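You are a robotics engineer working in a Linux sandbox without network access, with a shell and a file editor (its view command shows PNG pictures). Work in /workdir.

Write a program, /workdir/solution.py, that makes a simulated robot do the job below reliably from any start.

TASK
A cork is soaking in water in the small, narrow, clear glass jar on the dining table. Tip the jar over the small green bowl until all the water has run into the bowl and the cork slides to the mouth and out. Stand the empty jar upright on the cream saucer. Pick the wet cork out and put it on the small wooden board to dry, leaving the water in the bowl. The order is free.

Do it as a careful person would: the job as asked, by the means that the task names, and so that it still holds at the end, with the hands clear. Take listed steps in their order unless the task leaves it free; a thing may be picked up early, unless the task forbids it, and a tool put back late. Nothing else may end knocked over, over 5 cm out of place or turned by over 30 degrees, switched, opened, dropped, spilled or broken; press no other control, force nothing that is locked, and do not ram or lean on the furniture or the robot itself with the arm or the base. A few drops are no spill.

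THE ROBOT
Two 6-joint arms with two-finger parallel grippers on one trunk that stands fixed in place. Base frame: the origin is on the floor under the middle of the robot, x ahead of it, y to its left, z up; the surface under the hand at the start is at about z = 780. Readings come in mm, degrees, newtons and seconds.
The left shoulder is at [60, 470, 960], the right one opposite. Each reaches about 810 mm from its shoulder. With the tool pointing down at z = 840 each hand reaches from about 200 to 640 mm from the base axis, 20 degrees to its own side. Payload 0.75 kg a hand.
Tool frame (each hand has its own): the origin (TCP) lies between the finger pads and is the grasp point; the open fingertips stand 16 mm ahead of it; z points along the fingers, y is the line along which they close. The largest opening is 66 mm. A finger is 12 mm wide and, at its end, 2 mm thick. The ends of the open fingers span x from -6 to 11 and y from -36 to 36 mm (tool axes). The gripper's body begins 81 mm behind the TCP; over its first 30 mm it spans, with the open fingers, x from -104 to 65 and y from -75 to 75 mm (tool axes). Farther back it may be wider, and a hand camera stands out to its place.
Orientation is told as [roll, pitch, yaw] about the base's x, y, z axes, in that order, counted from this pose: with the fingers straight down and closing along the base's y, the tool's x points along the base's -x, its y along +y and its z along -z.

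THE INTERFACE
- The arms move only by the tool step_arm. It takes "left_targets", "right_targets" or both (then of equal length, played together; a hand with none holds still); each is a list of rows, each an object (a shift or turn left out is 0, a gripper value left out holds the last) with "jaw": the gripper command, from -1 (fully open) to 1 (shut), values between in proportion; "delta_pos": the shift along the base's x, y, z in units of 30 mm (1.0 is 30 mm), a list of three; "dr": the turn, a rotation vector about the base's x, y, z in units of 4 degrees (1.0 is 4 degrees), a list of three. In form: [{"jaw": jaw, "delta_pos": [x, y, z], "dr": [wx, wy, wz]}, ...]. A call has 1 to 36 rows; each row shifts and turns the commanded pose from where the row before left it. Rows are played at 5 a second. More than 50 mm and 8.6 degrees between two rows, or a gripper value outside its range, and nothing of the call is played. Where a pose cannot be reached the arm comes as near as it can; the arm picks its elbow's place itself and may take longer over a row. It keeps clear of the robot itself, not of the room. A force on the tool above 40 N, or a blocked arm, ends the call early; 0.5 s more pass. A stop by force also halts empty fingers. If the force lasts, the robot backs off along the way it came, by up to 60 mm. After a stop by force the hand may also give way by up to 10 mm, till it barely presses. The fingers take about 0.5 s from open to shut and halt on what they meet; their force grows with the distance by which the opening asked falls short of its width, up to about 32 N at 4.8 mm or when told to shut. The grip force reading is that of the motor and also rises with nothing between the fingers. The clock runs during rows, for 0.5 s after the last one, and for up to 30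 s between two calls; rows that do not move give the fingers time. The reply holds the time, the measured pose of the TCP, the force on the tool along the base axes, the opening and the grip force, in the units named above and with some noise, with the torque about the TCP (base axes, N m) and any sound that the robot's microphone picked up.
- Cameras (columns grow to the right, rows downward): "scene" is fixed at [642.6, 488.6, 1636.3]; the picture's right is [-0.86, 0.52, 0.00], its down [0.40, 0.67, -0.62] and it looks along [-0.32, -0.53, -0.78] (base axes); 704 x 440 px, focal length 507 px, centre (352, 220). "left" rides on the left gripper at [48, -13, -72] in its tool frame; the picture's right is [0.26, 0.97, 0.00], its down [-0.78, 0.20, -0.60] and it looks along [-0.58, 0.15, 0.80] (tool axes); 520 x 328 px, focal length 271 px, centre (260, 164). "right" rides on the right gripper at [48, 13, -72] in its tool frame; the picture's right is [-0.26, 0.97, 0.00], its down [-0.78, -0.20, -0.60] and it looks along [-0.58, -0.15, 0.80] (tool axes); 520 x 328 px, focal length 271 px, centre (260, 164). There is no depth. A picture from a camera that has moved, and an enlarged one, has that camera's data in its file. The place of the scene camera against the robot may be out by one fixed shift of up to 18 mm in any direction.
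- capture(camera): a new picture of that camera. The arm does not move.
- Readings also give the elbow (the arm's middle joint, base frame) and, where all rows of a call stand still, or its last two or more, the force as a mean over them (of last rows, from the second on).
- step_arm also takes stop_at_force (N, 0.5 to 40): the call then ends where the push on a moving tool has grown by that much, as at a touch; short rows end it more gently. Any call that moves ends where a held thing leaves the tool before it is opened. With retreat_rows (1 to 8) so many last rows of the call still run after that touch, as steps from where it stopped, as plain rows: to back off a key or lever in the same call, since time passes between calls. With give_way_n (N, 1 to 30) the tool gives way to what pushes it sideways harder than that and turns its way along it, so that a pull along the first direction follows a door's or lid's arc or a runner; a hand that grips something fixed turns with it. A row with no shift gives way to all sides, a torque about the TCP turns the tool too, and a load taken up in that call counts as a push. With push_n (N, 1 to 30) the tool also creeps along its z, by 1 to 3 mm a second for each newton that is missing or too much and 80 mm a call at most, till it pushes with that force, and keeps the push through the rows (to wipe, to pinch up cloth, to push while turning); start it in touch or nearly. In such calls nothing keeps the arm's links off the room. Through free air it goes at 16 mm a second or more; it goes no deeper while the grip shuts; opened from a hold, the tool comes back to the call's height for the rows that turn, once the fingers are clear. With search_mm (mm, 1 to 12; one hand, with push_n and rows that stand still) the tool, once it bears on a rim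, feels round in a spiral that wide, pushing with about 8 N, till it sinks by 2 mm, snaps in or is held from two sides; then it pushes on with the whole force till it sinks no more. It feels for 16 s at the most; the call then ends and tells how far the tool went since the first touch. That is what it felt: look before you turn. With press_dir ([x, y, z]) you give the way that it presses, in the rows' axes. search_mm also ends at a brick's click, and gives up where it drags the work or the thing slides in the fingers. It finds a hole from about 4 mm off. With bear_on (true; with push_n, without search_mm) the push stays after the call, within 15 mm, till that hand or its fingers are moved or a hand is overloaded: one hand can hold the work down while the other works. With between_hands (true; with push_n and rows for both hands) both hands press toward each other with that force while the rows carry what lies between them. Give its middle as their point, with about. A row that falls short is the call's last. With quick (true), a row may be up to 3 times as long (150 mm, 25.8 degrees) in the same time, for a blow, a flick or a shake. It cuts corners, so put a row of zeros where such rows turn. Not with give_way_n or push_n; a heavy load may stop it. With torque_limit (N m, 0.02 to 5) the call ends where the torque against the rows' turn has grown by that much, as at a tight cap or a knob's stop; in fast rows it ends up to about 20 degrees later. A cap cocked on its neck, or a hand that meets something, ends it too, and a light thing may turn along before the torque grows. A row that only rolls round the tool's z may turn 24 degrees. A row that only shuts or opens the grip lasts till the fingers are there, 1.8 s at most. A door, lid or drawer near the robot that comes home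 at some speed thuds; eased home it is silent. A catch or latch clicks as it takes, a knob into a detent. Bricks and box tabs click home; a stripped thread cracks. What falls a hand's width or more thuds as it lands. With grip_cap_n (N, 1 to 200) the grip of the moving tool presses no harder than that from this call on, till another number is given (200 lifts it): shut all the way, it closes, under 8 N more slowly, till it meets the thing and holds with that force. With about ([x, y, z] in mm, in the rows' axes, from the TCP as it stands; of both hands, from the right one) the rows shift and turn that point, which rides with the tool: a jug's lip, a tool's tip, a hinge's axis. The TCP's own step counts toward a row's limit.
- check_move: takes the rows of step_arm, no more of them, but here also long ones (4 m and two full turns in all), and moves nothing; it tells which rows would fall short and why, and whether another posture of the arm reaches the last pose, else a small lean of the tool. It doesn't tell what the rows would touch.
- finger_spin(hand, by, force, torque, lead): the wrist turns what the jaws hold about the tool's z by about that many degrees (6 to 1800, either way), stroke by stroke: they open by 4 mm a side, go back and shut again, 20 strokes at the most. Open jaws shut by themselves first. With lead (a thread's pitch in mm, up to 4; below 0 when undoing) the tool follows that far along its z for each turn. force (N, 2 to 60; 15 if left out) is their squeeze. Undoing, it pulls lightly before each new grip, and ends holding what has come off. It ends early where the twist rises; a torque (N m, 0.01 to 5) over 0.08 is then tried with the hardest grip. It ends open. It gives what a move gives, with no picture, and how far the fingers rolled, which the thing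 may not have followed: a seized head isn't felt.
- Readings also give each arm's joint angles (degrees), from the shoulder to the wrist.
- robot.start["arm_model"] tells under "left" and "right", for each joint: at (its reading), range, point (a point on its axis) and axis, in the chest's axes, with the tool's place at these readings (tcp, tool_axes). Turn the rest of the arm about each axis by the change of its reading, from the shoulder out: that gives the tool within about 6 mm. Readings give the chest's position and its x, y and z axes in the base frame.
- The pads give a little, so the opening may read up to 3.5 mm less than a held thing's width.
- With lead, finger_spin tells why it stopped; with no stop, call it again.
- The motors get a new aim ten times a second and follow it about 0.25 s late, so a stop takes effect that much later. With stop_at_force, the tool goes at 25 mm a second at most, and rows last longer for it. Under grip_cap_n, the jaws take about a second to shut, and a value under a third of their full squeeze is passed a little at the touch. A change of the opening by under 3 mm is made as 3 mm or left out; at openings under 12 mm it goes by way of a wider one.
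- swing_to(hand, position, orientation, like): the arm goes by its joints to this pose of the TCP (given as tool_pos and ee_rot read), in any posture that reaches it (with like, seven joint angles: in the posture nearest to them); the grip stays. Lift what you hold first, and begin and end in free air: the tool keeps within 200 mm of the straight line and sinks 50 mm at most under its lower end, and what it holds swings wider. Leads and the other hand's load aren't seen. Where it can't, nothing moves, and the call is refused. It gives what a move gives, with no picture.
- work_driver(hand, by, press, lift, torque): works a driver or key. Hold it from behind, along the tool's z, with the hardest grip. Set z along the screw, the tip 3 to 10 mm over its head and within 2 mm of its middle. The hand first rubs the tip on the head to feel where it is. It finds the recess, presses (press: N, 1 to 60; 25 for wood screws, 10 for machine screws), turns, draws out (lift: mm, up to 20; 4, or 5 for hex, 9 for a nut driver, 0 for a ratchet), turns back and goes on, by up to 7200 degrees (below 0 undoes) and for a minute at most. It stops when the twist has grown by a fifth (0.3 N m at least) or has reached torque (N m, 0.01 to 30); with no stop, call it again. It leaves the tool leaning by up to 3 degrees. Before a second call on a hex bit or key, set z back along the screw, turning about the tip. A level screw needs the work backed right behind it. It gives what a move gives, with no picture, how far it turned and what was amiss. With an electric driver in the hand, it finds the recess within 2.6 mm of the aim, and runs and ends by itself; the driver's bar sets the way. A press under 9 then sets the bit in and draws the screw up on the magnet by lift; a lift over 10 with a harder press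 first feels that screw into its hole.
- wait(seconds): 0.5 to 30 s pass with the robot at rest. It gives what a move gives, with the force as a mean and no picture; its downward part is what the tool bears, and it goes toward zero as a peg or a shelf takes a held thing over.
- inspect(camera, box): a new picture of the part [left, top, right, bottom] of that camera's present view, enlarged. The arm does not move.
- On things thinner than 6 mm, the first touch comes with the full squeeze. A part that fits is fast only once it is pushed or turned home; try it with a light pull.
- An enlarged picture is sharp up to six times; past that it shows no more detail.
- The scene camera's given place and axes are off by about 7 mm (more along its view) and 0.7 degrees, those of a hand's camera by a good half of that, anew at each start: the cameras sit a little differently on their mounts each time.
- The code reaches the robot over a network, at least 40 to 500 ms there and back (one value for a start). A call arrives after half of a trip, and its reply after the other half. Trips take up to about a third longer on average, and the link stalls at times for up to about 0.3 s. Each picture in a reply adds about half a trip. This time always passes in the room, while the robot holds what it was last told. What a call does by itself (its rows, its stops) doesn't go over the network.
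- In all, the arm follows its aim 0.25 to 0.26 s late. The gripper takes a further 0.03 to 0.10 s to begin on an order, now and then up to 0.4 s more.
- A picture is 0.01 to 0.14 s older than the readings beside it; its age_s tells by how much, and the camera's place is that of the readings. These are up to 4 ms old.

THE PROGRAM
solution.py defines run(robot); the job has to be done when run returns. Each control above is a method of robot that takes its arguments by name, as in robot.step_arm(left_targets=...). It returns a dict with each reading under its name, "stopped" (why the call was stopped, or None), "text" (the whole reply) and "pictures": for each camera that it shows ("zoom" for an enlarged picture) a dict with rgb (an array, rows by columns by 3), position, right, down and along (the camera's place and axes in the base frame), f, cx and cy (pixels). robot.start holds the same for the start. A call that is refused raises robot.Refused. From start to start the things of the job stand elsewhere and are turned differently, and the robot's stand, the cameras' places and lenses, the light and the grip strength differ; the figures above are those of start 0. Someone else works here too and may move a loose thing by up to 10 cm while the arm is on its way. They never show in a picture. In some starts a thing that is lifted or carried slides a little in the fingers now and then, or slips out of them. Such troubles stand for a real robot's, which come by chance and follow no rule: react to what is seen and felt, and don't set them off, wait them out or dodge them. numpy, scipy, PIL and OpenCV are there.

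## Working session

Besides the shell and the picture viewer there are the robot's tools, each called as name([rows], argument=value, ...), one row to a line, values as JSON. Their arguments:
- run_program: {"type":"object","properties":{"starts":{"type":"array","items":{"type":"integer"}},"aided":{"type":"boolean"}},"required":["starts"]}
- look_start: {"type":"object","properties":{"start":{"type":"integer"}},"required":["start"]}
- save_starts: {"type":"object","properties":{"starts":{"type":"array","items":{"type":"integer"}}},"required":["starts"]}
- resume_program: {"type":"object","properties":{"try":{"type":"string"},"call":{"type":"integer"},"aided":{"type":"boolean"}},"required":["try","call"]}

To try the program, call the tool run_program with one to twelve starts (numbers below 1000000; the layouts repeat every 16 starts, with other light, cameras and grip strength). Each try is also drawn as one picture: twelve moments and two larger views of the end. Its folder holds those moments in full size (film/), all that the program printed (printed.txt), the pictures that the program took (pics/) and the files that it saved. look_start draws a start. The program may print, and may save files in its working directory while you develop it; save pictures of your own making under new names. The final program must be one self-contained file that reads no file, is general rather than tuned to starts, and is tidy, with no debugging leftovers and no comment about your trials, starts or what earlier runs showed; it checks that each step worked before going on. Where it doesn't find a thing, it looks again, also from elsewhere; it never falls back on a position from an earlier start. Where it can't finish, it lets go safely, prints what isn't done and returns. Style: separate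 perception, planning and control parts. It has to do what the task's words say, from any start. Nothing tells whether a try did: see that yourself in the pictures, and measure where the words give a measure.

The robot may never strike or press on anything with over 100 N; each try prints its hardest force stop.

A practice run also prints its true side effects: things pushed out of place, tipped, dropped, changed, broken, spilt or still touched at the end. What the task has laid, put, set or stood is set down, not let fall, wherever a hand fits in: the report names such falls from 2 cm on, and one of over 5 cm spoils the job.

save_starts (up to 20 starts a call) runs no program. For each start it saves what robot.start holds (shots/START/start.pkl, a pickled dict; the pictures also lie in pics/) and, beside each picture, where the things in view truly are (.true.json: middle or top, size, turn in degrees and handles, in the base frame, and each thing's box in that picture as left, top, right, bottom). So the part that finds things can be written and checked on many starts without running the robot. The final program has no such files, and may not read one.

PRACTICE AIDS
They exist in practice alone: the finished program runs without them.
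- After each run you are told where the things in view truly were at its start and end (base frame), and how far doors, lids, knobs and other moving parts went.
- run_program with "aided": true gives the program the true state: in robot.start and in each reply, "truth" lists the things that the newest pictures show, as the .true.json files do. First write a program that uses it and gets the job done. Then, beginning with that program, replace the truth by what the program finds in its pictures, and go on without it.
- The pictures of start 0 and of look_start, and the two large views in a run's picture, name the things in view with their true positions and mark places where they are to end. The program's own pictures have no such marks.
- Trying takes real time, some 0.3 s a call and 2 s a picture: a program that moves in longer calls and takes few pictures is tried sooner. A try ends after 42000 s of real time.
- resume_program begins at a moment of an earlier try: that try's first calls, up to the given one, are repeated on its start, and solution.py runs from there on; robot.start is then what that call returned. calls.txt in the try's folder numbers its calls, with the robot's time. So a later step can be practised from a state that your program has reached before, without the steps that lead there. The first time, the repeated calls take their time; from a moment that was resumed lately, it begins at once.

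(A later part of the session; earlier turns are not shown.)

```bash
cd /workdir && cat src/b_see.py
```

```text
# ======================================================================== perception

@dataclass
class View:
    """A picture with its camera. A hand camera's view may lean about the pivot, the TCP."""
    rgb: np.ndarray
    position: np.ndarray
    axes: np.ndarray
    focal: float
    centre: np.ndarray
    free: np.ndarray
    pivot: np.ndarray = None

    @staticmethod
    def of(picture):
        rgb = np.asarray(picture["rgb"], np.float32)
        u, _, v = np.linalg.svd(np.array([picture["right"], picture["down"], picture["along"]], float))
        return View(rgb, np.array(picture["position"], float), u @ v, picture["f"],
                    np.array([picture["cx"], picture["cy"]]) - 0.5, np.ones(rgb.shape[:2], bool))

    def depth(self, points):
        return (points - self.position) @ self.axes[2]

    def project(self, points):
        local = (points - self.position) @ self.axes.T
        return local[..., :2] / np.maximum(local[..., 2:], 1.0) * self.focal + self.centre

    def scale(self, point):
        """Pixels for each mm at that point."""
        return self.focal / max(self.depth(point), 30.0)

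    def leaned(self, lean):
        if self.pivot is None:
            return self
        rotation = turn_by([lean[0], lean[1], 0.0])
        return replace(self, position=self.pivot + rotation @ (self.position - self.pivot),
                       axes=self.axes @ rotation.T)

    def shows(self, pixels):
        height, width = self.free.shape
        inside = ((pixels > 2) & (pixels < [width - 3, height - 3])).all(-1)
        return inside & lookup(self.free, pixels)

    def cover(self, points):
        """The mask of the pixels within the convex outline of the points."""
        mask = np.zeros(self.free.shape, np.uint8)
        pixels = np.clip(self.project(points), -1e4, 1e4).round().astype(np.int32)
        return cv2.fillConvexPoly(mask, cv2.convexHull(pixels), 1) > 0


def lookup(image, pixels):
    index = np.clip(pixels + 0.5, 0, [image.shape[1] - 1, image.shape[0] - 1]).astype(np.int32)
    return image[index[..., 1], index[..., 0]]


def interpolate(image, pixels):
    return cv2.remap(image, pixels.astype(np.float32), None, cv2.INTER_LINEAR, borderMode=cv2.BORDER_REPLICATE)


def blurred(image, sigma):
    return cv2.GaussianBlur(image, (0, 0), sigma)


def tints(view):
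    """Log ratios of red and of blue to green, which hardly depend on the lighting."""
    log = np.log(blurred(view.rgb, 0.8) + 4)
    return log[..., 0] - log[..., 1], log[..., 2] - log[..., 1]


# Each field is high on its thing and falls by about 1 or more across the thing's outline.

def green_field(view, near):
    red, blue = tints(view)
    return ramp(-blue, 0.45, 0.75) * ramp(-red, -0.2, -0.05)


def cream_field(view, near):
    return np.log(blurred(view.rgb[..., 2], 0.7) + 10) / 0.4


def plank_field(view, near):
    red, _ = tints(view)
    return ramp(red, 0.19, 0.29) * (1 - ramp(red, 0.45, 0.56))


def cork_field(view, near):
    red, blue = tints(view)
    return ramp(red, 0.1, 0.34) * ramp(-blue, 0.1, 0.35)


def dark_field(view, near):
    return -np.log(blurred(view.rgb.mean(2), 0.7) + 10) / 0.5


def glass_field(view, near):
    """Dimming, in the mix of colours that best cancels the cloth's pattern around the place."""
    rgb = blurred(view.rgb, 0.8)
    around = view.cover(near + rings([(110, 0)], 12)) & view.free
    if around.sum() < 200:
        around = view.free
    slopes = np.vstack([cv2.Sobel(rgb, -1, dx, 1 - dx)[around][::3] for dx in (0, 1)]).astype(float)
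    colour = np.median(rgb[around][::3], axis=0)
    weight = np.ones(len(slopes))
    for _ in range(3):
        mix = np.linalg.solve((slopes * weight[:, None]).T @ slopes + np.eye(3), colour)
        mix /= mix @ colour
        left_over = np.abs(slopes @ mix)
        weight = 1 / (1 + (left_over / (3 * np.median(left_over) + 1e-9)) ** 2)
    return -np.log(np.maximum(rgb @ mix.astype(np.float32), 0.15)) / 0.1


@dataclass(frozen=True, eq=False)
class Shape:
    """A convex model about its foot. The margin is the width (mm) compared across its outline."""
    name: str
    points: np.ndarray
    field: object
    margin: float
    least_score: float
    yaws: tuple = (0.0,)


JAR = Shape("jar", rings([(JAR_RADIUS - 1, 0), (JAR_RADIUS, 3), (JAR_RADIUS, JAR_HEIGHT)]), glass_field, 1.5, 0.5)
BOWL = Shape("bowl", rings([(BOWL_RADIUS, BOWL_HEIGHT - 1), (68, 45), (59, 25), (43, 8), (30, 0)]) * [1, 0.95, 1],
             green_field, 5.0, 0.45, (0.0, 60.0, 120.0))
SAUCER = Shape("saucer", rings([(SAUCER_RADIUS, SAUCER_HEIGHT - 1), (45, 0)]), cream_field, 5.0, 0.55)
BOARD = Shape("board", lattice([-0.5, 0.5], [-0.5, 0.5], [0.1, 0.9]) * [*BOARD_SIDES, BOARD_HEIGHT],
              plank_field, 8.0, 0.45, tuple(np.arange(0.0, 180.0, 10.0)))
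CORK_BODY = rings([(CORK_RADIUS, -CORK_LENGTH / 2), (CORK_RADIUS, CORK_LENGTH / 2)], 24)
LYING_CORK = Shape("cork", CORK_BODY[:, ::-1] + CORK_RADIUS * UP, cork_field, 2.5, 0.5,
                   tuple(np.arange(0.0, 180.0, 15.0)))
STANDING_CORK = Shape("cork", CORK_BODY + CORK_LENGTH / 2 * UP, cork_field, 2.5, 0.5)


@dataclass
class Sighting:
    """Where a thing's foot is, how well its outline matched, and how the view had to lean."""
    shape: Shape
    place: np.ndarray
    yaw: float
    score: float
    lean: np.ndarray

    def points(self):
        return self.shape.points @ turn("z", self.yaw).T + self.place


def outline(view, points, count):
    """Evenly spread points on the outline of a convex body, with their outward image normals."""
    pixels = view.project(points)
    hull = cv2.convexHull(pixels.astype(np.float32), returnPoints=False)[:, 0]
    after = np.roll(hull, -1)
    edges = pixels[after] - pixels[hull]
    lengths = np.linalg.norm(edges, axis=1) + 1e-9
    ends = np.cumsum(lengths)
    along = (np.arange(count) + 0.5) / count * ends[-1]
    edge = np.searchsorted(ends, along)
    share = ((ends[edge] - along) / lengths[edge])[:, None]
    normals = edges[edge][:, ::-1] * [1, -1] / lengths[edge][:, None]
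    return points[hull[edge]] * share + points[after[edge]] * (1 - share), normals


def match(view, field, pixels, normals, margin):
    """The mean drop of the field across the visible part of an outline, from -1 to 1."""
    inner, outer = pixels - margin * normals, pixels + margin * normals
    seen = view.shows(pixels)
    drop = np.clip(lookup(field, inner) - lookup(field, outer), -1, 1)
    return (drop * seen).sum(-1) / np.maximum(seen.sum(-1), 0.55 * seen.shape[-1])


def search(view, shape, field, near, radius, lean):
    """The best matching place and yaw on a grid around a place."""
    view = view.leaned(lean)
    step = max(shape.margin, 0.7 / view.scale(near))
    cell = np.arange(-5.5, 6) * step
    offsets = lattice(cell, cell, [0])
    cells = np.arange(-np.ceil(radius / step / 12), np.ceil(radius / step / 12) + 1) * 12 * step
    margin = max(1.5, shape.margin * view.scale(near))
    field = blurred(field, margin / 3)
    best = Sighting(shape, near, 0.0, -1.0, lean)
    for yaw in shape.yaws:
        body = shape.points @ turn("z", yaw).T
        for middle in near + lattice(cells, cells, [0]):
            within = apart(middle + offsets, near) <= radius
            if not within.any() or view.depth(middle + body).min() < 20:
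                continue
            points, normals = outline(view, middle + body, 48)
            scores = match(view, field, view.project(points + offsets[within, None]), normals, margin)
            if scores.max() > best.score:
                best = Sighting(shape, middle + offsets[within][scores.argmax()], yaw, scores.max(), lean)
    return best


def edges_near(view, field, pixels, normals, reach):
    """Along each normal, the steepest drop of the field: its pixel, and a weight from 0 to 1."""
    steps = np.linspace(-reach, reach, 2 * int(2 * reach) + 1)
    profiles = interpolate(field, pixels[:, None] + steps[:, None] * normals[:, None])
    drops = -np.gradient(cv2.GaussianBlur(profiles, (9, 1), 1.5), steps, axis=1)
    pick = (np.minimum(drops, 1.0) * (1 - 0.5 * (steps / reach) ** 2) + 0.01 * drops).argmax(1)
    found = pixels + steps[pick, None] * normals
    return found, ramp(drops[np.arange(len(pick)), pick], 0.02, 0.2) * view.shows(found) * view.shows(pixels)


def refine(view, field, guess, height_doubt, lean_doubt):
    """Fit place, yaw and the view's lean to the edges along the outline."""
    shape = guess.shape
    start = np.r_[guess.place, guess.yaw, guess.lean]
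    doubt = np.array([30, 30, height_doubt, 40, lean_doubt, lean_doubt])
    margin = max(1.5, shape.margin * view.scale(guess.place))
    state = start
    for reach in (2 * margin + 3, margin + 2, margin / 2 + 2, 2.5):
        leaned, rotation = view.leaned(state[4:]), turn("z", state[3])
        points, normals = outline(leaned, shape.points @ rotation.T + state[:3], 120)
        found, weight = edges_near(view, field, leaned.project(points), normals, reach)
        body = (points - state[:3]) @ rotation

        def misfit(x):
            pixels = view.leaned(x[4:]).project(body @ turn("z", x[3]).T + x[:3])
            miss = ((pixels - found) * normals).sum(1) / (reach / 3)
            return np.r_[weight * miss / np.sqrt(1 + miss ** 2) * 0.8, (x - start) / doubt]

        state = least_squares(misfit, state, x_scale=doubt, max_nfev=12).x
    fitted = Sighting(shape, state[:3], state[3], 0.0, state[4:])
    leaned = view.leaned(fitted.lean)
    points, normals = outline(leaned, fitted.points(), 120)
    fitted.score = match(view, field, leaned.project(points), normals, margin)
    return fitted


def find(view, shape, near, radius, lean=(0.0, 0.0), height_doubt=8.0, lean_doubt=2.5):
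    """The best sighting of the shape within the radius, whatever its score."""
    field = shape.field(view, near).astype(np.float32)
    guess = search(view, shape, field, near, radius, np.asarray(lean, float))
    return refine(view, field, guess, height_doubt, lean_doubt) if guess.score > 0 else guess


# One finger's visible edge in tool axes, y counted from its pad: back, tip, tip, back.
FINGER_EDGE = np.array([[25.1, 28.8, -57.0], [11.3, -0.2, 11.9], [1.4, -0.4, 11.2], [-23.2, 6.4, -57.0]])


def finger_edges(opening):
    edge = FINGER_EDGE + [0, opening / 2, 0]
    return [edge * [1, side, 1] for side in (-1, 1)]


def without_fingers(view, axes, opening):
    """The mask of the pixels that the fingers do not hide."""
    hidden = np.zeros(view.free.shape, np.uint8)
    for edge in finger_edges(opening):
        far_corner = np.array([edge[3, 0], 3 * edge[0, 1], edge[3, 2]])
        hidden |= view.cover(np.vstack([edge, far_corner]) @ axes.T + view.pivot)
    return cv2.dilate(hidden, np.ones((13, 13), np.uint8)) == 0


def mount_shift(view, axes, opening):
    """How far the camera truly sits from its given place (tool axes), and how well the fingertips matched."""
    points, tangents = [], []
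    for side, edge in zip((1, -1), finger_edges(opening)):
        for start, end, first, last in ((1, 0, 0.02, 0.3), (1, 2, 0.15, 0.85), (2, 3, 0.02, 0.3)):
            points.append(edge[start] + np.linspace(first, last, 14)[:, None] * (edge[end] - edge[start]))
            tangents.append(np.tile((edge[end] - edge[start]) * side * np.sign(end - start), (14, 1)))
    points = np.vstack(points) @ axes.T + view.pivot
    tangents = view.project(points + 0.01 * np.vstack(tangents) @ axes.T) - view.project(points)
    normals = tangents[:, ::-1] * [1, -1] / np.linalg.norm(tangents, axis=1)[:, None]
    field = dark_field(view, None).astype(np.float32)
    across = np.arange(-8.0, 8.1, 1.0)
    shifts = lattice(across, across, np.arange(-21.0, 21.1, 1.5)) @ view.axes
    shift = shifts[match(view, blurred(field, 1.0), view.project(points - shifts[:, None]), normals, 3.0).argmax()]
    for reach in (5.0, 3.0):
        found, weight = edges_near(view, -blurred(view.rgb.mean(2), 0.7) / 30, view.project(points - shift),
                                   normals, reach)
        shift = least_squares(lambda x: weight * ((view.project(points - x) - found) * normals).sum(1),
                              shift, loss="cauchy").x
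    return axes.T @ shift, match(view, field, view.project(points - shift), normals, 3.0)
```

```bash
cd /workdir && cat dev/common.py dev/t_start.py dev/kin.py dev/gt.py dev/mont.py
```

```text
import sys,pickle,json,time,glob,os; sys.path.insert(0,'/workdir/dev')
import gt
from mont import mont
import types
S=types.ModuleType('S'); sys.modules['S']=S
exec(compile(''.join(open(f).read() for f in sorted(glob.glob('/workdir/src/*.py'))),'S.py','exec'),S.__dict__)
from S import *
np.set_printoptions(suppress=True,linewidth=220,precision=1)
NAMES={'jar':'glass jar','bowl':'bowl','saucer':'saucer','board':'wooden board','cork':'cork'}
def hand_view(pic,start,side,opening=66,shift=None):
    v0=View.of(start['pictures'][side]); A0=gt.rot_of(start[side+'_ee_rot']); v=View.of(pic)
    M=v.axes.T@v0.axes; axes=M@A0; v.pivot=v.position+M@(start[side+'_tool_pos']-v0.position); sc=None
    if shift is None: shift,sc=mount_shift(v,axes,opening)
    v.position=v.position+axes@shift; v.free=without_fingers(v,axes,opening)
    return v,axes,shift,sc
def draw(v,sights,k=1):
    im=v.rgb.astype(np.uint8).copy(); im[~v.free]=im[~v.free]//2+np.array([0,0,60],np.uint8)
    if k!=1: im=cv2.resize(im,None,fx=k,fy=k,interpolation=cv2.INTER_CUBIC)
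    for s in sights:
        l=v.leaned(s.lean); u=(l.project(outline(l,s.points(),40)[0])+.5)*k-.5
        for p in u: cv2.circle(im,tuple(np.clip(p*8,-1e5,1e5).astype(int)),6,(255,0,255) if s.score>=s.shape.least_score else (0,255,255),-1,cv2.LINE_AA,3)
        cv2.putText(im,'%s %.2f'%(s.shape.name,s.score),tuple(np.clip(u.min(0),10,1500).astype(int)),0,.4,(255,255,255))
    return im
from common import *
ims=[]
for s in range(16):
    r=pickle.load(open(f'/workdir/shots/{s}/start.pkl','rb')); TT=json.load(open(f'/workdir/shots/{s}/pics/000_scene.true.json'))['things']; T={t['name']:np.array(t['centre']) for t in TT}
    cam=sys.argv[1]
    v=View.of(r['pictures']['scene']) if cam=='scene' else hand_view(r['pictures'][cam],r,cam)[0]
    out='%2d'%s; L=[]
    for sh in (BOWL,SAUCER,BOARD,JAR):
        t=time.process_time(); f=find(v,sh,np.array([450.,0,781]),300 if sh is JAR else 480); L.append(f)
        out+=' | %s %.2f %s %.2fs'%(sh.name,f.score,f.place-at_height(T[NAMES[sh.name]],781),time.process_time()-t)
    print(out); ims.append(draw(v,L))
mont(ims,4,'/workdir/dev/m0.png',.6 if cam=='scene' else .8)
import numpy as np
from scipy.spatial.transform import Rotation as Rot
UP=np.array([0.,0.,1.])
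R0=np.diag([-1.,1.,-1.])
def turn(axes,angles): return Rot.from_euler(axes,angles,degrees=True).as_matrix()
def rot_of(rpy): return turn('xyz',rpy)@R0
def rpy_of(R): return Rot.from_matrix(R@R0).as_euler('xyz',degrees=True)
def tool_rot(az,dip,roll=0.): return turn('ZY',[az,dip-90])@R0@turn('z',roll)
LEVEL=tool_rot(0,0)
class Kin:
    def __init__(s,start,side):
        m=start['arm_model'][side]; P=np.array(m['point']); keep=[0,1,3,4,5,6]
        s.shoulder=P[1]+start['chest position']; up=P[3]-P[1]
        s.upper=np.linalg.norm(up); s.fore=np.linalg.norm(P[5]-P[3]); s.hand=np.linalg.norm(m['tcp']-P[5])
        s.crank=np.degrees(np.arccos(up[2]/s.upper)); out=np.array(m['tcp'])[:2]-P[1][:2]
        s.crank=np.degrees(np.arctan2(up[:2]@out/np.linalg.norm(out),up[2]))-m['at'][1]
        z=np.sign(m['axis'][0][2]); s.sign=np.array([z,1,1,z,1,z]); s.range=np.array(m['range'])[keep]
    def ik(s,p,R,bend):
        w=p-s.hand*R[:,2]-s.shoulder; d=np.linalg.norm(w)
        if d>=s.upper+s.fore or d<20: return None
        yaw=np.degrees(np.arctan2(w[1],w[0])); chord=np.degrees(np.arccos(w[2]/d))
        a=np.degrees(np.arccos((s.upper**2+d*d-s.fore**2)/(2*s.upper*d))); b=np.degrees(np.arccos((s.fore**2+d*d-s.upper**2)/(2*s.fore*d)))
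        M=turn('ZY',[yaw,chord+b-90]).T@R@LEVEL.T
        q=np.degrees([np.arctan2(bend*M[1,0],-bend*M[2,0]),bend*np.arccos(np.clip(M[0,0],-1,1)),np.arctan2(bend*M[0,1],bend*M[0,2])])
        return np.r_[yaw,chord-a-s.crank,a+b+s.crank,q]*s.sign
    def fk(s,q):
        q=q*s.sign; A=turn('ZY',[q[0],q[1]+s.crank-90]); B=turn('ZY',[q[0],q[1]+q[2]-90]); R=B@turn('XYX',q[3:])@LEVEL
        return s.shoulder+s.upper*A[:,0]+s.fore*B[:,0]+s.hand*R[:,2],R
    def slack(s,p,R,bend):
        q=s.ik(p,R,bend)
        if q is None: return -99
        return min((q-s.range[:,0]).min(),(s.range[:,1]-q).min(),abs(q[4])-5)
JR,JH=26.,95.
def ring(r,z,n=16):
    a=np.linspace(0,2*np.pi,n,endpoint=False); return np.c_[r*np.cos(a),r*np.sin(a),0*a+z]
def box(xs,ys,zs): return np.array([[x,y,z] for x in xs for y in ys for z in zs],float)
HAND=np.r_[box([-6,11],[-32,32],[16,0]),box([-15,20],[-45,45],[-30]),box([-25,25],[-58,58],[-60]),box([-25,25],np.linspace(-75,75,7),[-81,-111]),
           box([-95,-60],[-24,0,24],[-81]),box([-104],[-24,0,24],[-102,-111]),box([45,65],[-30,0,30],[-66,-81,-111])]
def pour_path(bowl,A,phi,h,way,dip_end=10.,roll_end=175.,n=24,margin=14):
    G=tool_rot(0,phi,180); u=G.T@UP; foot=-h*u
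    jar=np.vstack([ring(JR,z-h) for z in (0,25,50,75,JH)])@G
    out=[]
    for rho in np.linspace(0,roll_end,n):
        e=np.interp(rho,[0,60,roll_end],[phi,phi,dip_end]); R=tool_rot(A,e,180+way*rho); U=R@u
        tilt=np.degrees(np.arccos(min(1,U[2]))); Ud=(tool_rot(A,e,180+way*max(rho,60))@u); d=np.r_[Ud[:2],0]; d/=np.linalg.norm(d)
        lip=(JH-h)*U+JR*(d*np.cos(np.radians(tilt))-UP*np.sin(np.radians(tilt)))
        p=np.r_[bowl[:2],0]-10*d*np.interp(tilt,[0,70],[-1.5,1])-lip
        pts=np.r_[HAND,jar]@R.T+p; r=np.linalg.norm(pts[:,:2]-bowl[:2],axis=1)
        floor=np.interp(r,[85,110],[842,790])
        p[2]+=(floor+margin-pts[:,2]).max()
        out.append((p,R,tilt,p+lip))
    return out
"""development ground truth: cloth map and true camera poses"""
import numpy as np, cv2, pickle, json
from scipy.spatial.transform import Rotation as Rot
from scipy.optimize import least_squares
from scipy.ndimage import map_coordinates as mc
class Cam:
    def __init__(s,p):
        s.rgb=p.get('rgb'); s.p=np.array(p['position'],float); R=np.array([p['right'],p['down'],p['along']],float)
        u,_,v=np.linalg.svd(R); s.R=u@v; s.f=p['f']; s.c=np.array([p['cx'],p['cy']])-0.5
    def moved(s,x):
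        o=Cam.__new__(Cam); o.__dict__=dict(s.__dict__); o.R=s.R@Rot.from_rotvec(np.radians(x[:3])).as_matrix().T; o.p=s.p+x[3:6]; return o
    def proj(s,P):
        q=(np.asarray(P)-s.p)@s.R.T; return q[...,:2]/np.maximum(q[...,2:],1e-3)*s.f+s.c
    def ray(s,u):
        u=np.asarray(u,float); return np.concatenate([(u-s.c)/s.f,np.ones(u.shape[:-1]+(1,))],-1)@s.R
    def plane(s,u,z):
        d=s.ray(u); return s.p+d*((z-s.p[2])/d[...,2:])
def ring(c,r,z,n=72):
    a=np.linspace(0,2*np.pi,n,endpoint=False); return np.c_[c[0]+r*np.cos(a),c[1]+r*np.sin(a),0*a+z]
def feat(rgb):
    f=cv2.GaussianBlur(rgb.astype(np.float32),(0,0),0.7)+6
    return np.log(f[...,0])-np.log(f[...,1])
def finger_mask(side):
    m=np.zeros((328,520),np.uint8)
    cv2.fillPoly(m,[np.array([[0,50],[195,55],[195,115],[70,328],[0,328]]),np.array([[322,125],[350,100],[520,185],[520,328],[360,328]])],1)
    return (m if side=='left' else m[:,::-1])>0
def hulls(T):
    H=[]
    for t in T:
        c=t['centre']; n=t['name']; z0,z1=t['foot_top_z']
        if n=='glass jar': H.append(np.r_[ring(c,32,z0),ring(c,32,z1+3)])
        if n=='saucer': H.append(np.r_[ring(c,80,781),ring(c,80,798)])
        if n=='bowl': H.append(np.r_[ring(c,55,781),ring(c,76,843)])
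        if n=='wooden board': H.append(np.array([[c[0]+i*82,c[1]+j*87,z] for i in(-1,1) for j in(-1,1) for z in (781,801)]))
    return H
_M=None
def register(cam,side,org,T,x0=None,search=True):
    """org: the jar's starting place (x,y)"""
    global _M
    if _M is None:
        _M=pickle.load(open('/workdir/dev/map.pkl','rb')); f=feat(_M['M']); ok=_M['OK'].astype(np.float32)
        _M['F']={s:cv2.GaussianBlur(f*ok,(0,0),s)/np.maximum(cv2.GaussianBlur(ok,(0,0),s),1e-3) for s in (8,4,2,1)}
    I,J=np.nonzero(_M['OK'][::3,::3]); I*=3; J*=3
    P=np.c_[I+_M['x0']+org[0],J+_M['y0']+org[1],0*I+781.]
    F=feat(cam.rgb); fm=finger_mask(side) if side!='scene' else np.zeros(F.shape,bool); h,w=F.shape
    def sel(x,N):
        c=cam.moved(x); u=c.proj(P); bad=fm.astype(np.uint8)
        for H in hulls(T)+[np.r_[ring((org[0]+334,org[1]-94),110,781),ring((org[0]+334,org[1]-94),175,895)]]:
            if (((H-c.p)@c.R[2])>20).all(): cv2.fillConvexPoly(bad,cv2.convexHull(c.proj(H).astype(np.int32)),1)
        k=np.nonzero((u[:,0]>4)&(u[:,0]<w-5)&(u[:,1]>4)&(u[:,1]<h-5)&((P-c.p)@c.R[2]>20))[0]
        k=k[bad[u[k,1].astype(int),u[k,0].astype(int)]==0]
        return k[::max(1,len(k)//N)]
    def fit(x,s,N=2500,nfev=15):
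        k=sel(x,N)
        if len(k)<50: return x,0
        c=cam.moved(x); sc=cam.f/np.median((P[k]-c.p)@c.R[2]); g=(~fm).astype(np.float32)
        Fs=cv2.GaussianBlur(F*g,(0,0),s*sc*.8)/np.maximum(cv2.GaussianBlur(g,(0,0),s*sc*.8),1e-3); a=_M['F'][s][I[k],J[k]]; a=(a-a.mean())/a.std()
        def res(x):
            u=cam.moved(x).proj(P[k]); b=mc(Fs,[u[:,1],u[:,0]],order=1,output=np.float64,mode='nearest'); b=(b-b.mean())/b.std()
            return np.r_[a-b,x[3:]/12*np.sqrt(s)*.5,x[:3]/5]
        o=least_squares(res,x,loss='soft_l1',f_scale=.5,x_scale=[1,1,1,5,5,5],diff_step=None,max_nfev=nfev)
        return o.x,1-np.mean(o.fun[:-6]**2)/2
    best=None
    starts=[np.zeros(6) if x0 is None else np.array(x0,float)]
    if search: starts+=[np.r_[d,0,0,0] for d in np.r_[np.eye(3)[:2],-np.eye(3)[:2]]*3.5]
    for x in starts:
        for s in (8,4,2): x,q=fit(x,s,1200)
        if best is None or q>best[1]: best=(x,q)
    return fit(best[0],1,5000,30)
R0=np.diag([-1.,1.,-1.])
def rot_of(rpy): return Rot.from_euler('xyz',rpy,degrees=True).as_matrix()@R0
import sys, numpy as np
from PIL import Image, ImageDraw
def mont(files, cols, out, scale=1.0, labels=None):
    ims=[Image.open(f).convert('RGB') if isinstance(f,str) else Image.fromarray(f) for f in files]
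    w=max(i.width for i in ims); h=max(i.height for i in ims)
    w=int(w*scale); h=int(h*scale)
    rows=(len(ims)+cols-1)//cols
    M=Image.new('RGB',(w*cols,h*rows))
    for k,i in enumerate(ims):
        i=i.resize((int(i.width*scale),int(i.height*scale)),Image.LANCZOS)
        ImageDraw.Draw(i).text((3,3),str(labels[k]) if labels else (files[k][-30:] if isinstance(files[k],str) else str(k)),fill=(255,255,0))
        M.paste(i,((k%cols)*w,(k//cols)*h))
    M.save(out)
if __name__=='__main__':
    mont(sys.argv[4:],int(sys.argv[2]),sys.argv[1],float(sys.argv[3]))
```

```bash
cd /workdir && cat dev/ex2.py | cut -c1-220; cat runs/003_start0/printed.txt | cut -c1-250
```

```text
import pickle,time
np.set_printoptions(suppress=True,linewidth=200,precision=1)
LOG=[]; MOT=[]
class Arm:
    def __init__(s,robot,side):
        s.robot=robot; s.side=side; s.K=Kin(robot.start,side); s.take(robot.start); s.cp=s.p.copy(); s.cR=s.R.copy(); s.jaw=-1.
    def take(s,r):
        s.r=r; s.p=np.array(r[s.side+'_tool_pos']); s.R=rot_of(r[s.side+'_ee_rot']); s.q=np.delete(r[s.side+'_joint angles'],2)
        s.w=r[s.side+'_gripper_width']; s.F=np.array(r[s.side+'_wrist_force'])
    def follow(s,poses,v=40.,w=8.,hold=0,tag='',**kw):
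        rows=[]; q0=s.q
        for p,R in poses:
            dp=np.array(p)-s.cp; dr=Rot.from_matrix(R@s.cR.T).as_rotvec(degrees=True)
            n=int(max(1,np.ceil(np.linalg.norm(dp)/v),np.ceil(np.linalg.norm(dr)/w)))
            rows+=[dict(jaw=s.jaw,delta_pos=(dp/n/30).tolist(),dr=(dr/n/4).tolist())]*n; s.cp=np.array(p,float); s.cR=R
        rows+=[dict(jaw=s.jaw)]*hold
        for i in range(0,len(rows),36):
            r=s.robot.step_arm(**{s.side+'_targets':rows[i:i+36]},**kw); s.take(r)
            extra=[l for l in r['text'].split('\n') if not l.startswith(('left_','right_','chest','clock','truth'))and 'allow a turn' not in l]
            if extra: print('   TEXT',extra)
            if r['stopped']: print('STOP',r['stopped']); break
        qc=s.K.ik(s.cp,s.cR,np.sign(s.q[4])); MOT.append((s.side,q0,qc,s.q,s.F))
        print(tag,'t=%.1f'%r['clock'],'cmd',s.cp,'err',s.p-s.cp,'q',s.q,'dq',None if qc is None else s.q-qc,'F',s.F,'w',s.w,r[s.side+'_grip_force'])
        return r
    def move(s,p,R=None,**kw): return s.follow([(p,s.cR if R is None else R)],**kw)
    def settle(s,p,R,tag='',n=2,**kw):
        s.move(s.cp+p-s.p,R,tag=tag,**kw)
        for i in range(n):
            if np.linalg.norm(p-s.p)<1.5: break
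            s.move(s.cp+p-s.p,R,tag=tag+'+')
    def swing(s,p,R,bend):
        q=s.K.ik(p,R,bend); r=s.robot.swing_to(hand=s.side,position=p.tolist(),orientation=rpy_of(R).tolist(),like=np.insert(q,2,0).tolist()); s.take(r)
        s.cp=p.copy(); s.cR=R; print('swing t=%.1f'%r['clock'],s.p-p,s.q,q,r['text'][:300])
    def snap(s,tag):
        r=s.robot.capture(camera=s.side); LOG.append((tag,r)); return r
def dump(): pickle.dump(LOG,open('log.pkl','wb')); pickle.dump(MOT,open('mot.pkl','wb'))
def scene_zoom(robot,P,half,tag='zoom'):
    c=Cam(robot.start['pictures']['scene']); u=c.proj(P); k=half*c.f/np.linalg.norm(P-c.p)
    b=[int(max(0,u[0]-k*1.6)),int(max(0,u[1]-k)),int(min(704,u[0]+k*1.6)),int(min(440,u[1]+k))]
    r=robot.inspect(camera='scene',box=b); LOG.append((tag,r)); return r
def run(robot):
    try: main(robot)
    finally: dump()
def main(robot):
    LOG.append(('start',robot.start)); TT=robot.start['truth']
    T={t['name']:np.array(t['centre']) for t in TT}; org=T['glass jar'].copy()
    L=Arm(robot,'left'); Rr=Arm(robot,'right')
    c=Cam(robot.start['pictures']['left']); b=c.R@(L.p-c.p)
    def err(tag,x0=None):
        r=L.snap(tag); c=Cam(r['pictures']['left']); T.update({t['name']:np.array(t['centre']) for t in r['truth']})
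        x,q=register(c,'left',org,TT,x0,search=x0 is None); t=c.moved(x); e=t.p+t.R.T@b-c.p-c.R.T@b; print('   reg',x,q,'tcp err',e); return e,x
    scene_zoom(robot,org,130)
    Rr.move([330,-330,1060],tag='park')
    bearing=lambda P:np.degrees(np.arctan2(P[1]-470,P[0]-60))
    phi=33; h=65
    jar=T['glass jar']; R=tool_rot(bearing(jar)+20,phi,180)
    L.swing(np.r_[jar[:2],1020],R,-1); e,x=err('hover')
    jar=T['glass jar']; L.settle(np.r_[jar[:2],950]-e,R,'down',n=0); e,x=err('hover2',x)
    jar=T['glass jar']; L.settle(np.r_[jar[:2],905]-e,R,'down'); e,x=err('hover3',x)
    L.settle(np.r_[jar[:2],870]-e,R,'down',n=1,v=15); e,x=err('hover4',x)
    L.settle(np.r_[jar[:2],781+h]-e,R,'down',n=1,v=15); L.snap('at'); scene_zoom(robot,jar,130)
    L.jaw=1.; L.move(L.cp,hold=3,tag='shut',grip_cap_n=25); L.snap('shut'); zg=L.p[2]
    L.move(L.cp+[0,0,90],v=25,tag='lift'); print(L.snap('lifted')['truth'])
    bowl=T['bowl']; P=pour_path(bowl,bearing(bowl)+20,phi,h,1)
    L.move(P[0][0]+[0,0,15]-e,P[0][1],v=25,tag='over'); e,x=err('over',x)
    bowl=T['bowl']; P=pour_path(bowl,bearing(bowl)+20,phi,h,1); off=L.cp-L.p-e
    for i0,i1,w in [(0,9,8),(9,12,3),(12,15,3),(15,18,4),(18,21,4),(21,24,4)]:
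        L.follow([(p+off,R) for p,R,_,_ in P[i0:i1]],w=w,tag='pour %.0f'%P[i1-1][2]); L.snap('pour'); print(scene_zoom(robot,bowl+[0,0,40],130)['truth']); print('   want',P[i1-1][0]-e,'is',L.p)
    L.follow([(p+off+[0,0,15],R) for p,R,_,_ in P[::-1]],tag='back'); L.snap('back')
    s=T['saucer']; R=tool_rot(bearing(s)+20,phi,180)
    L.settle(np.r_[s[:2],930]-e,R,'saucer',n=0); e,x=err('saucer',x); s=T['saucer']
    L.settle(np.r_[s[:2]-e[:2],zg+30],R,'saucer',n=1); L.snap('saucer2')
    for i in range(7):
        L.move(L.cp-[0,0,6],hold=2,tag='lower')
        if L.p[2]<zg+1: break
    L.snap('set'); L.jaw=-1.; L.move(L.cp,hold=2,tag='open'); L.snap('open'); L.move(L.cp+[0,0,120],v=20,tag='up'); L.snap('up')
    Rr.move(np.r_[bowl[:2],950],tool_rot(40,85),tag='cork'); print(Rr.snap('cork')['truth'])
    Rr.move(np.r_[bowl[:2],880],tool_rot(40,85),tag='cork'); Rr.snap('cork')
park t=2.0 cmd [ 330. -330. 1060.] err [ 1.3  1.3 -1.3] q [ 27.6  -9.1 100.5  -0.1  90.1  27.4] dq [-0.1  1.  -0.8  0.3  0.8 -0.3] F [12.   7.1  6. ] w 65.9 0.1
swing t=5.4 [ -0.9  -2.9 -10.9] [ 52.4  16.7  94.9 122.2 -27.5  70.3] [ 52.1  15.6  94.7 122.9 -27.8  69.8] clock: 5.4
left_tool_pos: [469.1, 67.1, 1009.1]
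left_ee_rot: [-1.2, 56.2, 154.3]
left_wrist_force: [5.6, -6.9, 0.2]
left_ft_torque: [-0.19, -0.05, -0.33]
left_gripper_width: 65.9
left_grip_force: 0.0
left_joint angles: [52.4, 16.7, 0.0, 94.9, 122.2, -27.5, 70.3]
left_elbow: [146.9, 356.9, 1230.2]
ri
   reg [-1.8  0.4 -0.7  3.7 -5.5  2.4] 0.9758196507017329 tcp err [ 2.9 -8.4  3. ]
down t=7.4 cmd [468.   81.3 957.9] err [-0.8 -0.6 -2.6] q [ 51.7  19.4 102.5 100.9 -23.4  94.2] dq [ 0.3  0.4 -0.1  0.2 -0.5  0.2] F [ 0.  -2.6  4.5] w 65.9 0.1
   reg [-1.6  1.1 -1.   2.8 -6.1  0.7] 0.9671133216112419 tcp err [ 0.8 -8.9  0.9]
down t=8.9 cmd [470.1  79.4 906.7] err [-1.1 -0.9 -2.5] q [ 51.6  25.3 104.5  82.2 -23.  114.3] dq [ 0.3  0.3 -0.   0.5 -0.3 -0.3] F [ 0.4 -3.   3.9] w 65.9 0.1
   reg [-1.4  1.5 -1.   1.1 -6.7 -1.5] 0.9732538086712897 tcp err [-1.6 -9.1 -1.5]
down t=10.8 cmd [472.6  80.  873.9] err [-1.6 -1.  -3.2] q [ 51.2  29.6 105.1  70.2 -23.5 126.8] dq [ 0.2  0.3  0.1 -0.2  0.1  0.3] F [ 0.8 -2.5  4.5] w 65.9 0.1
   reg [-1.2  1.7 -0.9  1.7 -5.8 -2.4] 0.9845755491623839 tcp err [-1.2 -7.9 -2.6]
down t=12.3 cmd [472.8  78.9 851.8] err [-1.9 -0.  -3.3] q [ 51.1  32.5 105.2  63.9 -24.4 133.8] dq [ 0.   0.1  0.3 -0.4  0.4  0.5] F [ 1.8 -0.9  4.8] w 65.9 0.1
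shut t=15.1 cmd [472.8  78.9 851.8] err [-1.8  1.  -4.3] q [ 51.1  32.6 105.3  64.3 -24.7 133.3] dq [ 0.   0.2  0.4 -0.   0.1  0. ] F [-0.7  3.6  5.5] w 47.2 25.2
lift t=16.8 cmd [472.8  78.9 941.8] err [ -4.4   4.3 -31.5] q [ 51.2  24.  103.4  95.3 -22.4  99.7] dq [ 0.1  2.6  1.  -0.2 -0.1  0.2] F [ 0.8 -1.  -9.2] w 47.2 25.2
[{'name': 'glass jar', 'centre': [469.0, 74.0, 893.0], 'size': [52.0, 52.0, 95.0], 'yaw': -90.0, 'tilt': 2, 'foot_top_z': [845.0, 942.0]}, {'name': 'bowl', 'centre': [402.0, -70.0, 811.0], 'size': [140.0, 133.0, 61.0], 'yaw': -136.0, 'tilt': 0, 'foot
over t=18.8 cmd [412.2 -55.8 938.6] err [ -0.9   3.7 -12.6] q [ 62.5  32.6  85.8 111.5 -22.4  81.3] dq [-0.1  0.6  1.  -0.5  0.   0.7] F [-6.4 15.   1.9] w 47.2 24.9
   reg [-2.   2.  -1.9 13.1  2.6  1.8] 0.9773774872065594 tcp err [ 9.2 -0.8  2.3]
pour 50 t=21.6 cmd [428.9 -48.7 927.7] err [-1.8  0.3 -7.6] q [ 60.7  33.8  85.3 108.  -20.4  23.7] dq [ 0.3  0.5  0.3 -0.8 -0.3  1.6] F [-0.9 -0.5  3.3] w 47.2 25.0
[{'name': 'glass jar', 'centre': [437.0, -51.0, 910.0], 'size': [52.0, 52.0, 95.0], 'yaw': -133.0, 'tilt': 49, 'foot_top_z': [857.0, 964.0]}, {'name': 'bowl', 'centre': [402.0, -70.0, 811.0], 'size': [140.0, 133.0, 61.0], 'yaw': -136.0, 'tilt': 0, 'f
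   want [428.  -45.  915.1] is [427.1 -48.4 920.1]
pour 70 t=24.7 cmd [436.4 -53.2 904.3] err [-2.  -0.1 -7.4] q [ 60.4  37.5  86.4  82.3 -19.7  26.3] dq [ 0.1  0.5  0.1  0.8  0.4 -0.3] F [ 0.2 -0.2  3.2] w 47.2 25.0
[{'name': 'glass jar', 'centre': [447.0, -55.0, 889.0], 'size': [52.0, 52.0, 95.0], 'yaw': -145.0, 'tilt': 69, 'foot_top_z': [846.0, 933.0]}, {'name': 'bowl', 'centre': [402.0, -70.0, 811.0], 'size': [140.0, 133.0, 61.0], 'yaw': -136.0, 'tilt': 0, 'f
   want [435.5 -49.5 891.7] is [434.4 -53.3 896.9]
pour 90 t=27.5 cmd [432.2 -61.9 903.6] err [-0.6  1.4 -8.8] q [ 61.6  39.1  87.1  67.3 -23.7  18.8] dq [0.  0.6 0.2 0.2 0.1 0.4] F [0.6 1.6 4.1] w 47.2 24.7
[{'name': 'glass jar', 'centre': [446.0, -64.0, 893.0], 'size': [52.0, 52.0, 95.0], 'yaw': 135.0, 'tilt': 88, 'foot_top_z': [864.0, 922.0]}, {'name': 'bowl', 'centre': [402.0, -70.0, 811.0], 'size': [140.0, 133.0, 61.0], 'yaw': -136.0, 'tilt': 0, 'fo
   want [431.3 -58.2 891.1] is [431.6 -60.5 894.8]
pour 109 t=29.7 cmd [423.5 -69.9 905.5] err [ 0.2  0.6 -7.3] q [ 63.2  40.2  87.6  58.5 -28.5   5.1] dq [-0.   0.6 -0.1  0.6  0.3 -0.1] F [ 2.3 -1.7  5.2] w 46.8 24.5
[{'name': 'glass jar', 'centre': [438.0, -76.0, 901.0], 'size': [52.0, 52.0, 95.0], 'yaw': 44.0, 'tilt': 107, 'foot_top_z': [857.0, 945.0]}, {'name': 'bowl', 'centre': [402.0, -70.0, 811.0], 'size': [140.0, 133.0, 61.0], 'yaw': -136.0, 'tilt': 0, 'fo
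   want [422.6 -66.2 892.9] is [423.7 -69.3 898.2]
   TEXT ['heard: thud']
pour 126 t=31.9 cmd [412.8 -75.9 918.8] err [  0.4   1.1 -12.1] q [ 64.8  40.3  88.8  53.3 -33.3 -12.2] dq [-0.2  1.   0.   0.1  0.4  0.6] F [ 4.2 -4.6  1.8] w 46.8 24.7
[{'name': 'glass jar', 'centre': [425.0, -85.0, 913.0], 'size': [52.0, 52.0, 95.0], 'yaw': 37.0, 'tilt': 123, 'foot_top_z': [858.0, 969.0]}, {'name': 'bowl', 'centre': [402.0, -70.0, 811.0], 'size': [140.0, 133.0, 61.0], 'yaw': -136.0, 'tilt': 0, 'fo
   want [411.9 -72.1 906.3] is [413.2 -74.8 906.7]
pour 137 t=34.1 cmd [403.6 -78.9 921.1] err [ 1.5  1.4 -8.7] q [ 66.1  41.   90.   48.2 -39.  -29.7] dq [-0.2  0.6  0.   0.3  0.6  0.4] F [ 1.8 -1.5  4.5] w 46.8 24.9
[{'name': 'glass jar', 'centre': [414.0, -91.0, 921.0], 'size': [52.0, 52.0, 95.0], 'yaw': 32.0, 'tilt': 134, 'foot_top_z': [862.0, 980.0]}, {'name': 'bowl', 'centre': [402.0, -70.0, 811.0], 'size': [140.0, 133.0, 61.0], 'yaw': -136.0, 'tilt': 0, 'fo
   want [402.7 -75.2 908.6] is [405.1 -77.5 912.4]
back t=40.0 cmd [402.7 -66.6 946.2] err [ -1.    4.5 -26.8] q [ 64.   34.1  83.7 115.1 -24.2  77.9] dq [-0.2  1.8  1.  -0.2  0.3  0.1] F [-1.8  5.1 -3.2] w 46.8 24.4
saucer t=42.4 cmd [461.8 226.4 954.5] err [ -1.   -2.2 -18.8] q [ 42.4   7.8 123.8  86.  -26.4 113.1] dq [ 0.4  2.5 -0.2 -0.1 -0.2  0.2] F [  9.9 -10.1  -6.4] w 46.8 24.6
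   reg [-1.7  1.2 -0.9  3.9 -4.9 -0.2] 0.9366984467700817 tcp err [ 1.8 -7.8 -0.3]
saucer t=44.0 cmd [469.2 240.  896.3] err [-1.6 -3.3 -3.1] q [ 39.7  13.7 127.4  61.3 -27.5 138.7] dq [ 0.4  0.4 -0.3  0.5  0.2 -0.3] F [ 1.7 -1.6  5. ] w 46.8 24.8
saucer+ t=44.9 cmd [469.7 241.1 880.6] err [-1.8 -2.  -3.4] q [ 39.4  16.3 128.1  56.  -29.  144.5] dq [ 0.3  0.4 -0.   0.3  0.2 -0.1] F [ 0.8 -2.2  5.4] w 46.8 25.0
lower t=46.2 cmd [469.7 241.1 874.6] err [-1.5 -1.9 -3.4] q [ 39.3  17.3 128.1  54.4 -29.6 146.2] dq [ 0.2  0.4 -0.1  0.4  0.3 -0.3] F [ 1.2 -2.4  5.8] w 46.8 25.2
lower t=47.5 cmd [469.7 241.1 868.6] err [-1.3 -1.9 -3.2] q [ 39.3  18.4 128.2  52.8 -30.3 148.1] dq [ 0.2  0.5 -0.1  0.3  0.2 -0.2] F [ 1.6 -2.6  5.7] w 46.8 24.2
lower t=48.7 cmd [469.7 241.1 862.6] err [-2.1 -1.3 -4.1] q [ 39.3  19.4 128.5  51.1 -31.1 150. ] dq [ 0.2  0.4  0.1  0.1  0.1 -0. ] F [ 2.2 -3.   5.1] w 46.8 24.9
lower t=50.0 cmd [469.7 241.1 856.6] err [-1.9 -1.  -3.1] q [ 39.3  20.3 128.5  49.8 -31.8 151.4] dq [ 0.2  0.2  0.1  0.2  0.1 -0.3] F [-2.6  0.4  6.5] w 46.8 24.6
lower t=51.2 cmd [469.7 241.1 850.6] err [-0.1 -1.5  2.9] q [ 39.3  20.9 128.5  48.3 -33.  152.8] dq [ 0.2 -0.3  0.1 -0.  -0.4 -0.4] F [-5.1  2.2 13.3] w 46.8 25.1
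lower t=52.4 cmd [469.7 241.1 844.6] err [ 1.4 -1.9  8.4] q [ 39.3  21.5 128.5  46.9 -34.1 154.2] dq [ 0.2 -0.8  0.1 -0.2 -0.7 -0.5] F [-5.3  4.8 17.5] w 46.8 24.7
lower t=53.7 cmd [469.7 241.1 838.6] err [ 2.9 -2.7 14.2] q [ 39.3  21.9 128.4  45.9 -34.9 155.1] dq [ 0.2 -1.5  0.  -0.  -0.8 -1. ] F [-9.4  6.6 21.4] w 46.8 24.5
   TEXT ["left hand out of reach, approached as far as the arm can: row 1 (row 1: the arm can't take that pose from this posture; short by 0.0 mm and 3.0 degrees)"]
open t=55.3 cmd [469.7 241.1 838.6] err [ 3.1 -2.8 14.4] q [ 39.3  21.9 128.3  46.  -34.9 154.9] dq [ 0.2 -1.5 -0.1  0.1 -0.8 -1.2] F [-0.7  0.9 -0.2] w 65.9 0.1
up t=57.3 cmd [469.7 241.1 958.6] err [ -3.5   3.1 -21. ] q [ 39.4   6.5 127.3  73.  -25.8 123.9] dq [  0.3   2.3   2.9 -12.2  -1.9  12.1] F [ 0.  -0.4 -8. ] w 65.9 0.1
cork t=59.9 cmd [402. -70. 950.] err [-1.5 -6.3  0.7] q [49.1 31.2 65.7  0.  78.4  9.6] dq [-0.7 -1.2  1.8  0.9 -0.5 -0.3] F [-13.4 -14.1  -5.2] w 65.9 0.0
[{'name': 'glass jar', 'centre': [474.0, 230.0, 833.0], 'size': [52.0, 52.0, 95.0], 'yaw': -76.0, 'tilt': 0, 'foot_top_z': [786.0, 881.0]}, {'name': 'bowl', 'centre': [401.0, -70.0, 811.0], 'size': [140.0, 133.0, 61.0], 'yaw': -135.0, 'tilt': 0, 'foo
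cork t=61.1 cmd [402. -70. 880.] err [-0.2 -4.1  5. ] q [49.2 34.6 72.7  0.  67.7  9.4] dq [-0.6 -1.   0.8  0.9  0.1 -0.7] F [2.  2.3 5. ] w 65.9 0.1
```

```bash
cd /workdir && ls runs/003_start0 runs/003_start0/pics | head -120; cat runs/003_start0/calls.txt | cut -c1-160 | head -90
```

```text
runs/003_start0:
calls.txt
film
film.png
log.pkl
mot.pkl
pics
printed.txt
solution.py

runs/003_start0/pics:
000_left.json
000_left.png
000_right.json
000_right.png
000_scene.json
000_scene.png
001_zoom.json
001_zoom.png
005_left.json
005_left.png
007_left.json
007_left.png
009_left.json
009_left.png
012_left.json
012_left.png
014_left.json
014_left.png
015_zoom.json
015_zoom.png
017_left.json
017_left.png
020_left.json
020_left.png
022_left.json
022_left.png
024_left.json
024_left.png
026_zoom.json
026_zoom.png
028_left.json
028_left.png
029_zoom.json
029_zoom.png
032_left.json
032_left.png
033_zoom.json
033_zoom.png
035_left.json
035_left.png
036_zoom.json
036_zoom.png
038_left.json
038_left.png
039_zoom.json
039_zoom.png
042_left.json
042_left.png
043_zoom.json
043_zoom.png
046_left.json
046_left.png
048_left.json
048_left.png
051_left.json
051_left.png
061_left.json
061_left.png
063_left.json
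063_left.png
065_left.json
065_left.png
068_right.json
068_right.png
070_right.json
070_right.png
1 0.1 s inspect
2 2.0 s step_arm
3 5.4 s swing_to
4 5.5 s capture
5 7.4 s step_arm
6 7.5 s capture
7 8.9 s step_arm
8 9.1 s capture
9 10.8 s step_arm
10 10.9 s capture
11 12.3 s step_arm
12 12.4 s capture
13 12.6 s inspect
14 15.1 s step_arm
15 15.2 s capture
16 16.8 s step_arm
17 16.9 s capture
18 18.8 s step_arm
19 18.9 s capture
20 21.6 s step_arm
21 21.8 s capture
22 22.0 s inspect
23 24.7 s step_arm
24 24.8 s capture
25 25.0 s inspect
26 27.5 s step_arm
27 27.6 s capture
28 27.8 s inspect
29 29.7 s step_arm
30 29.8 s capture
31 30.0 s inspect
32 31.9 s step_arm
33 32.0 s capture
34 32.2 s inspect
35 34.1 s step_arm
36 34.2 s capture
37 34.5 s inspect
38 40.0 s step_arm
39 40.1 s capture
40 42.4 s step_arm
41 42.5 s capture
42 44.0 s step_arm
43 44.9 s step_arm
44 45.0 s capture
45 46.2 s step_arm
46 47.5 s step_arm
47 48.7 s step_arm
48 50.0 s step_arm
49 51.2 s step_arm
50 52.4 s step_arm
51 53.7 s step_arm
52 53.8 s capture
53 55.3 s step_arm
54 55.4 s capture
55 57.3 s step_arm
56 57.6 s capture
57 59.9 s step_arm
58 60.1 s capture
59 61.1 s step_arm
60 61.3 s capture
```

View /workdir/start0/pics/000_scene.png

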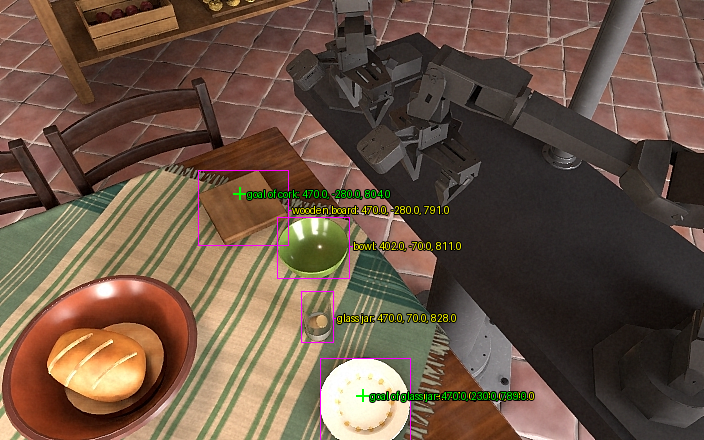

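```bash
cd /workdir && P=runs/003_start0/pics; python dev/mont.py dev/m0.png 3 1.0 $P/005_left.png $P/007_left.png $P/009_left.png $P/012_left.png $P/014_left.png $P/017_left.png $P/020_left.png $P/022_left.png $P/046_left.png $P/048_left.png $P/051_left.png $P/065_left.png
```

```text
(no output)
```

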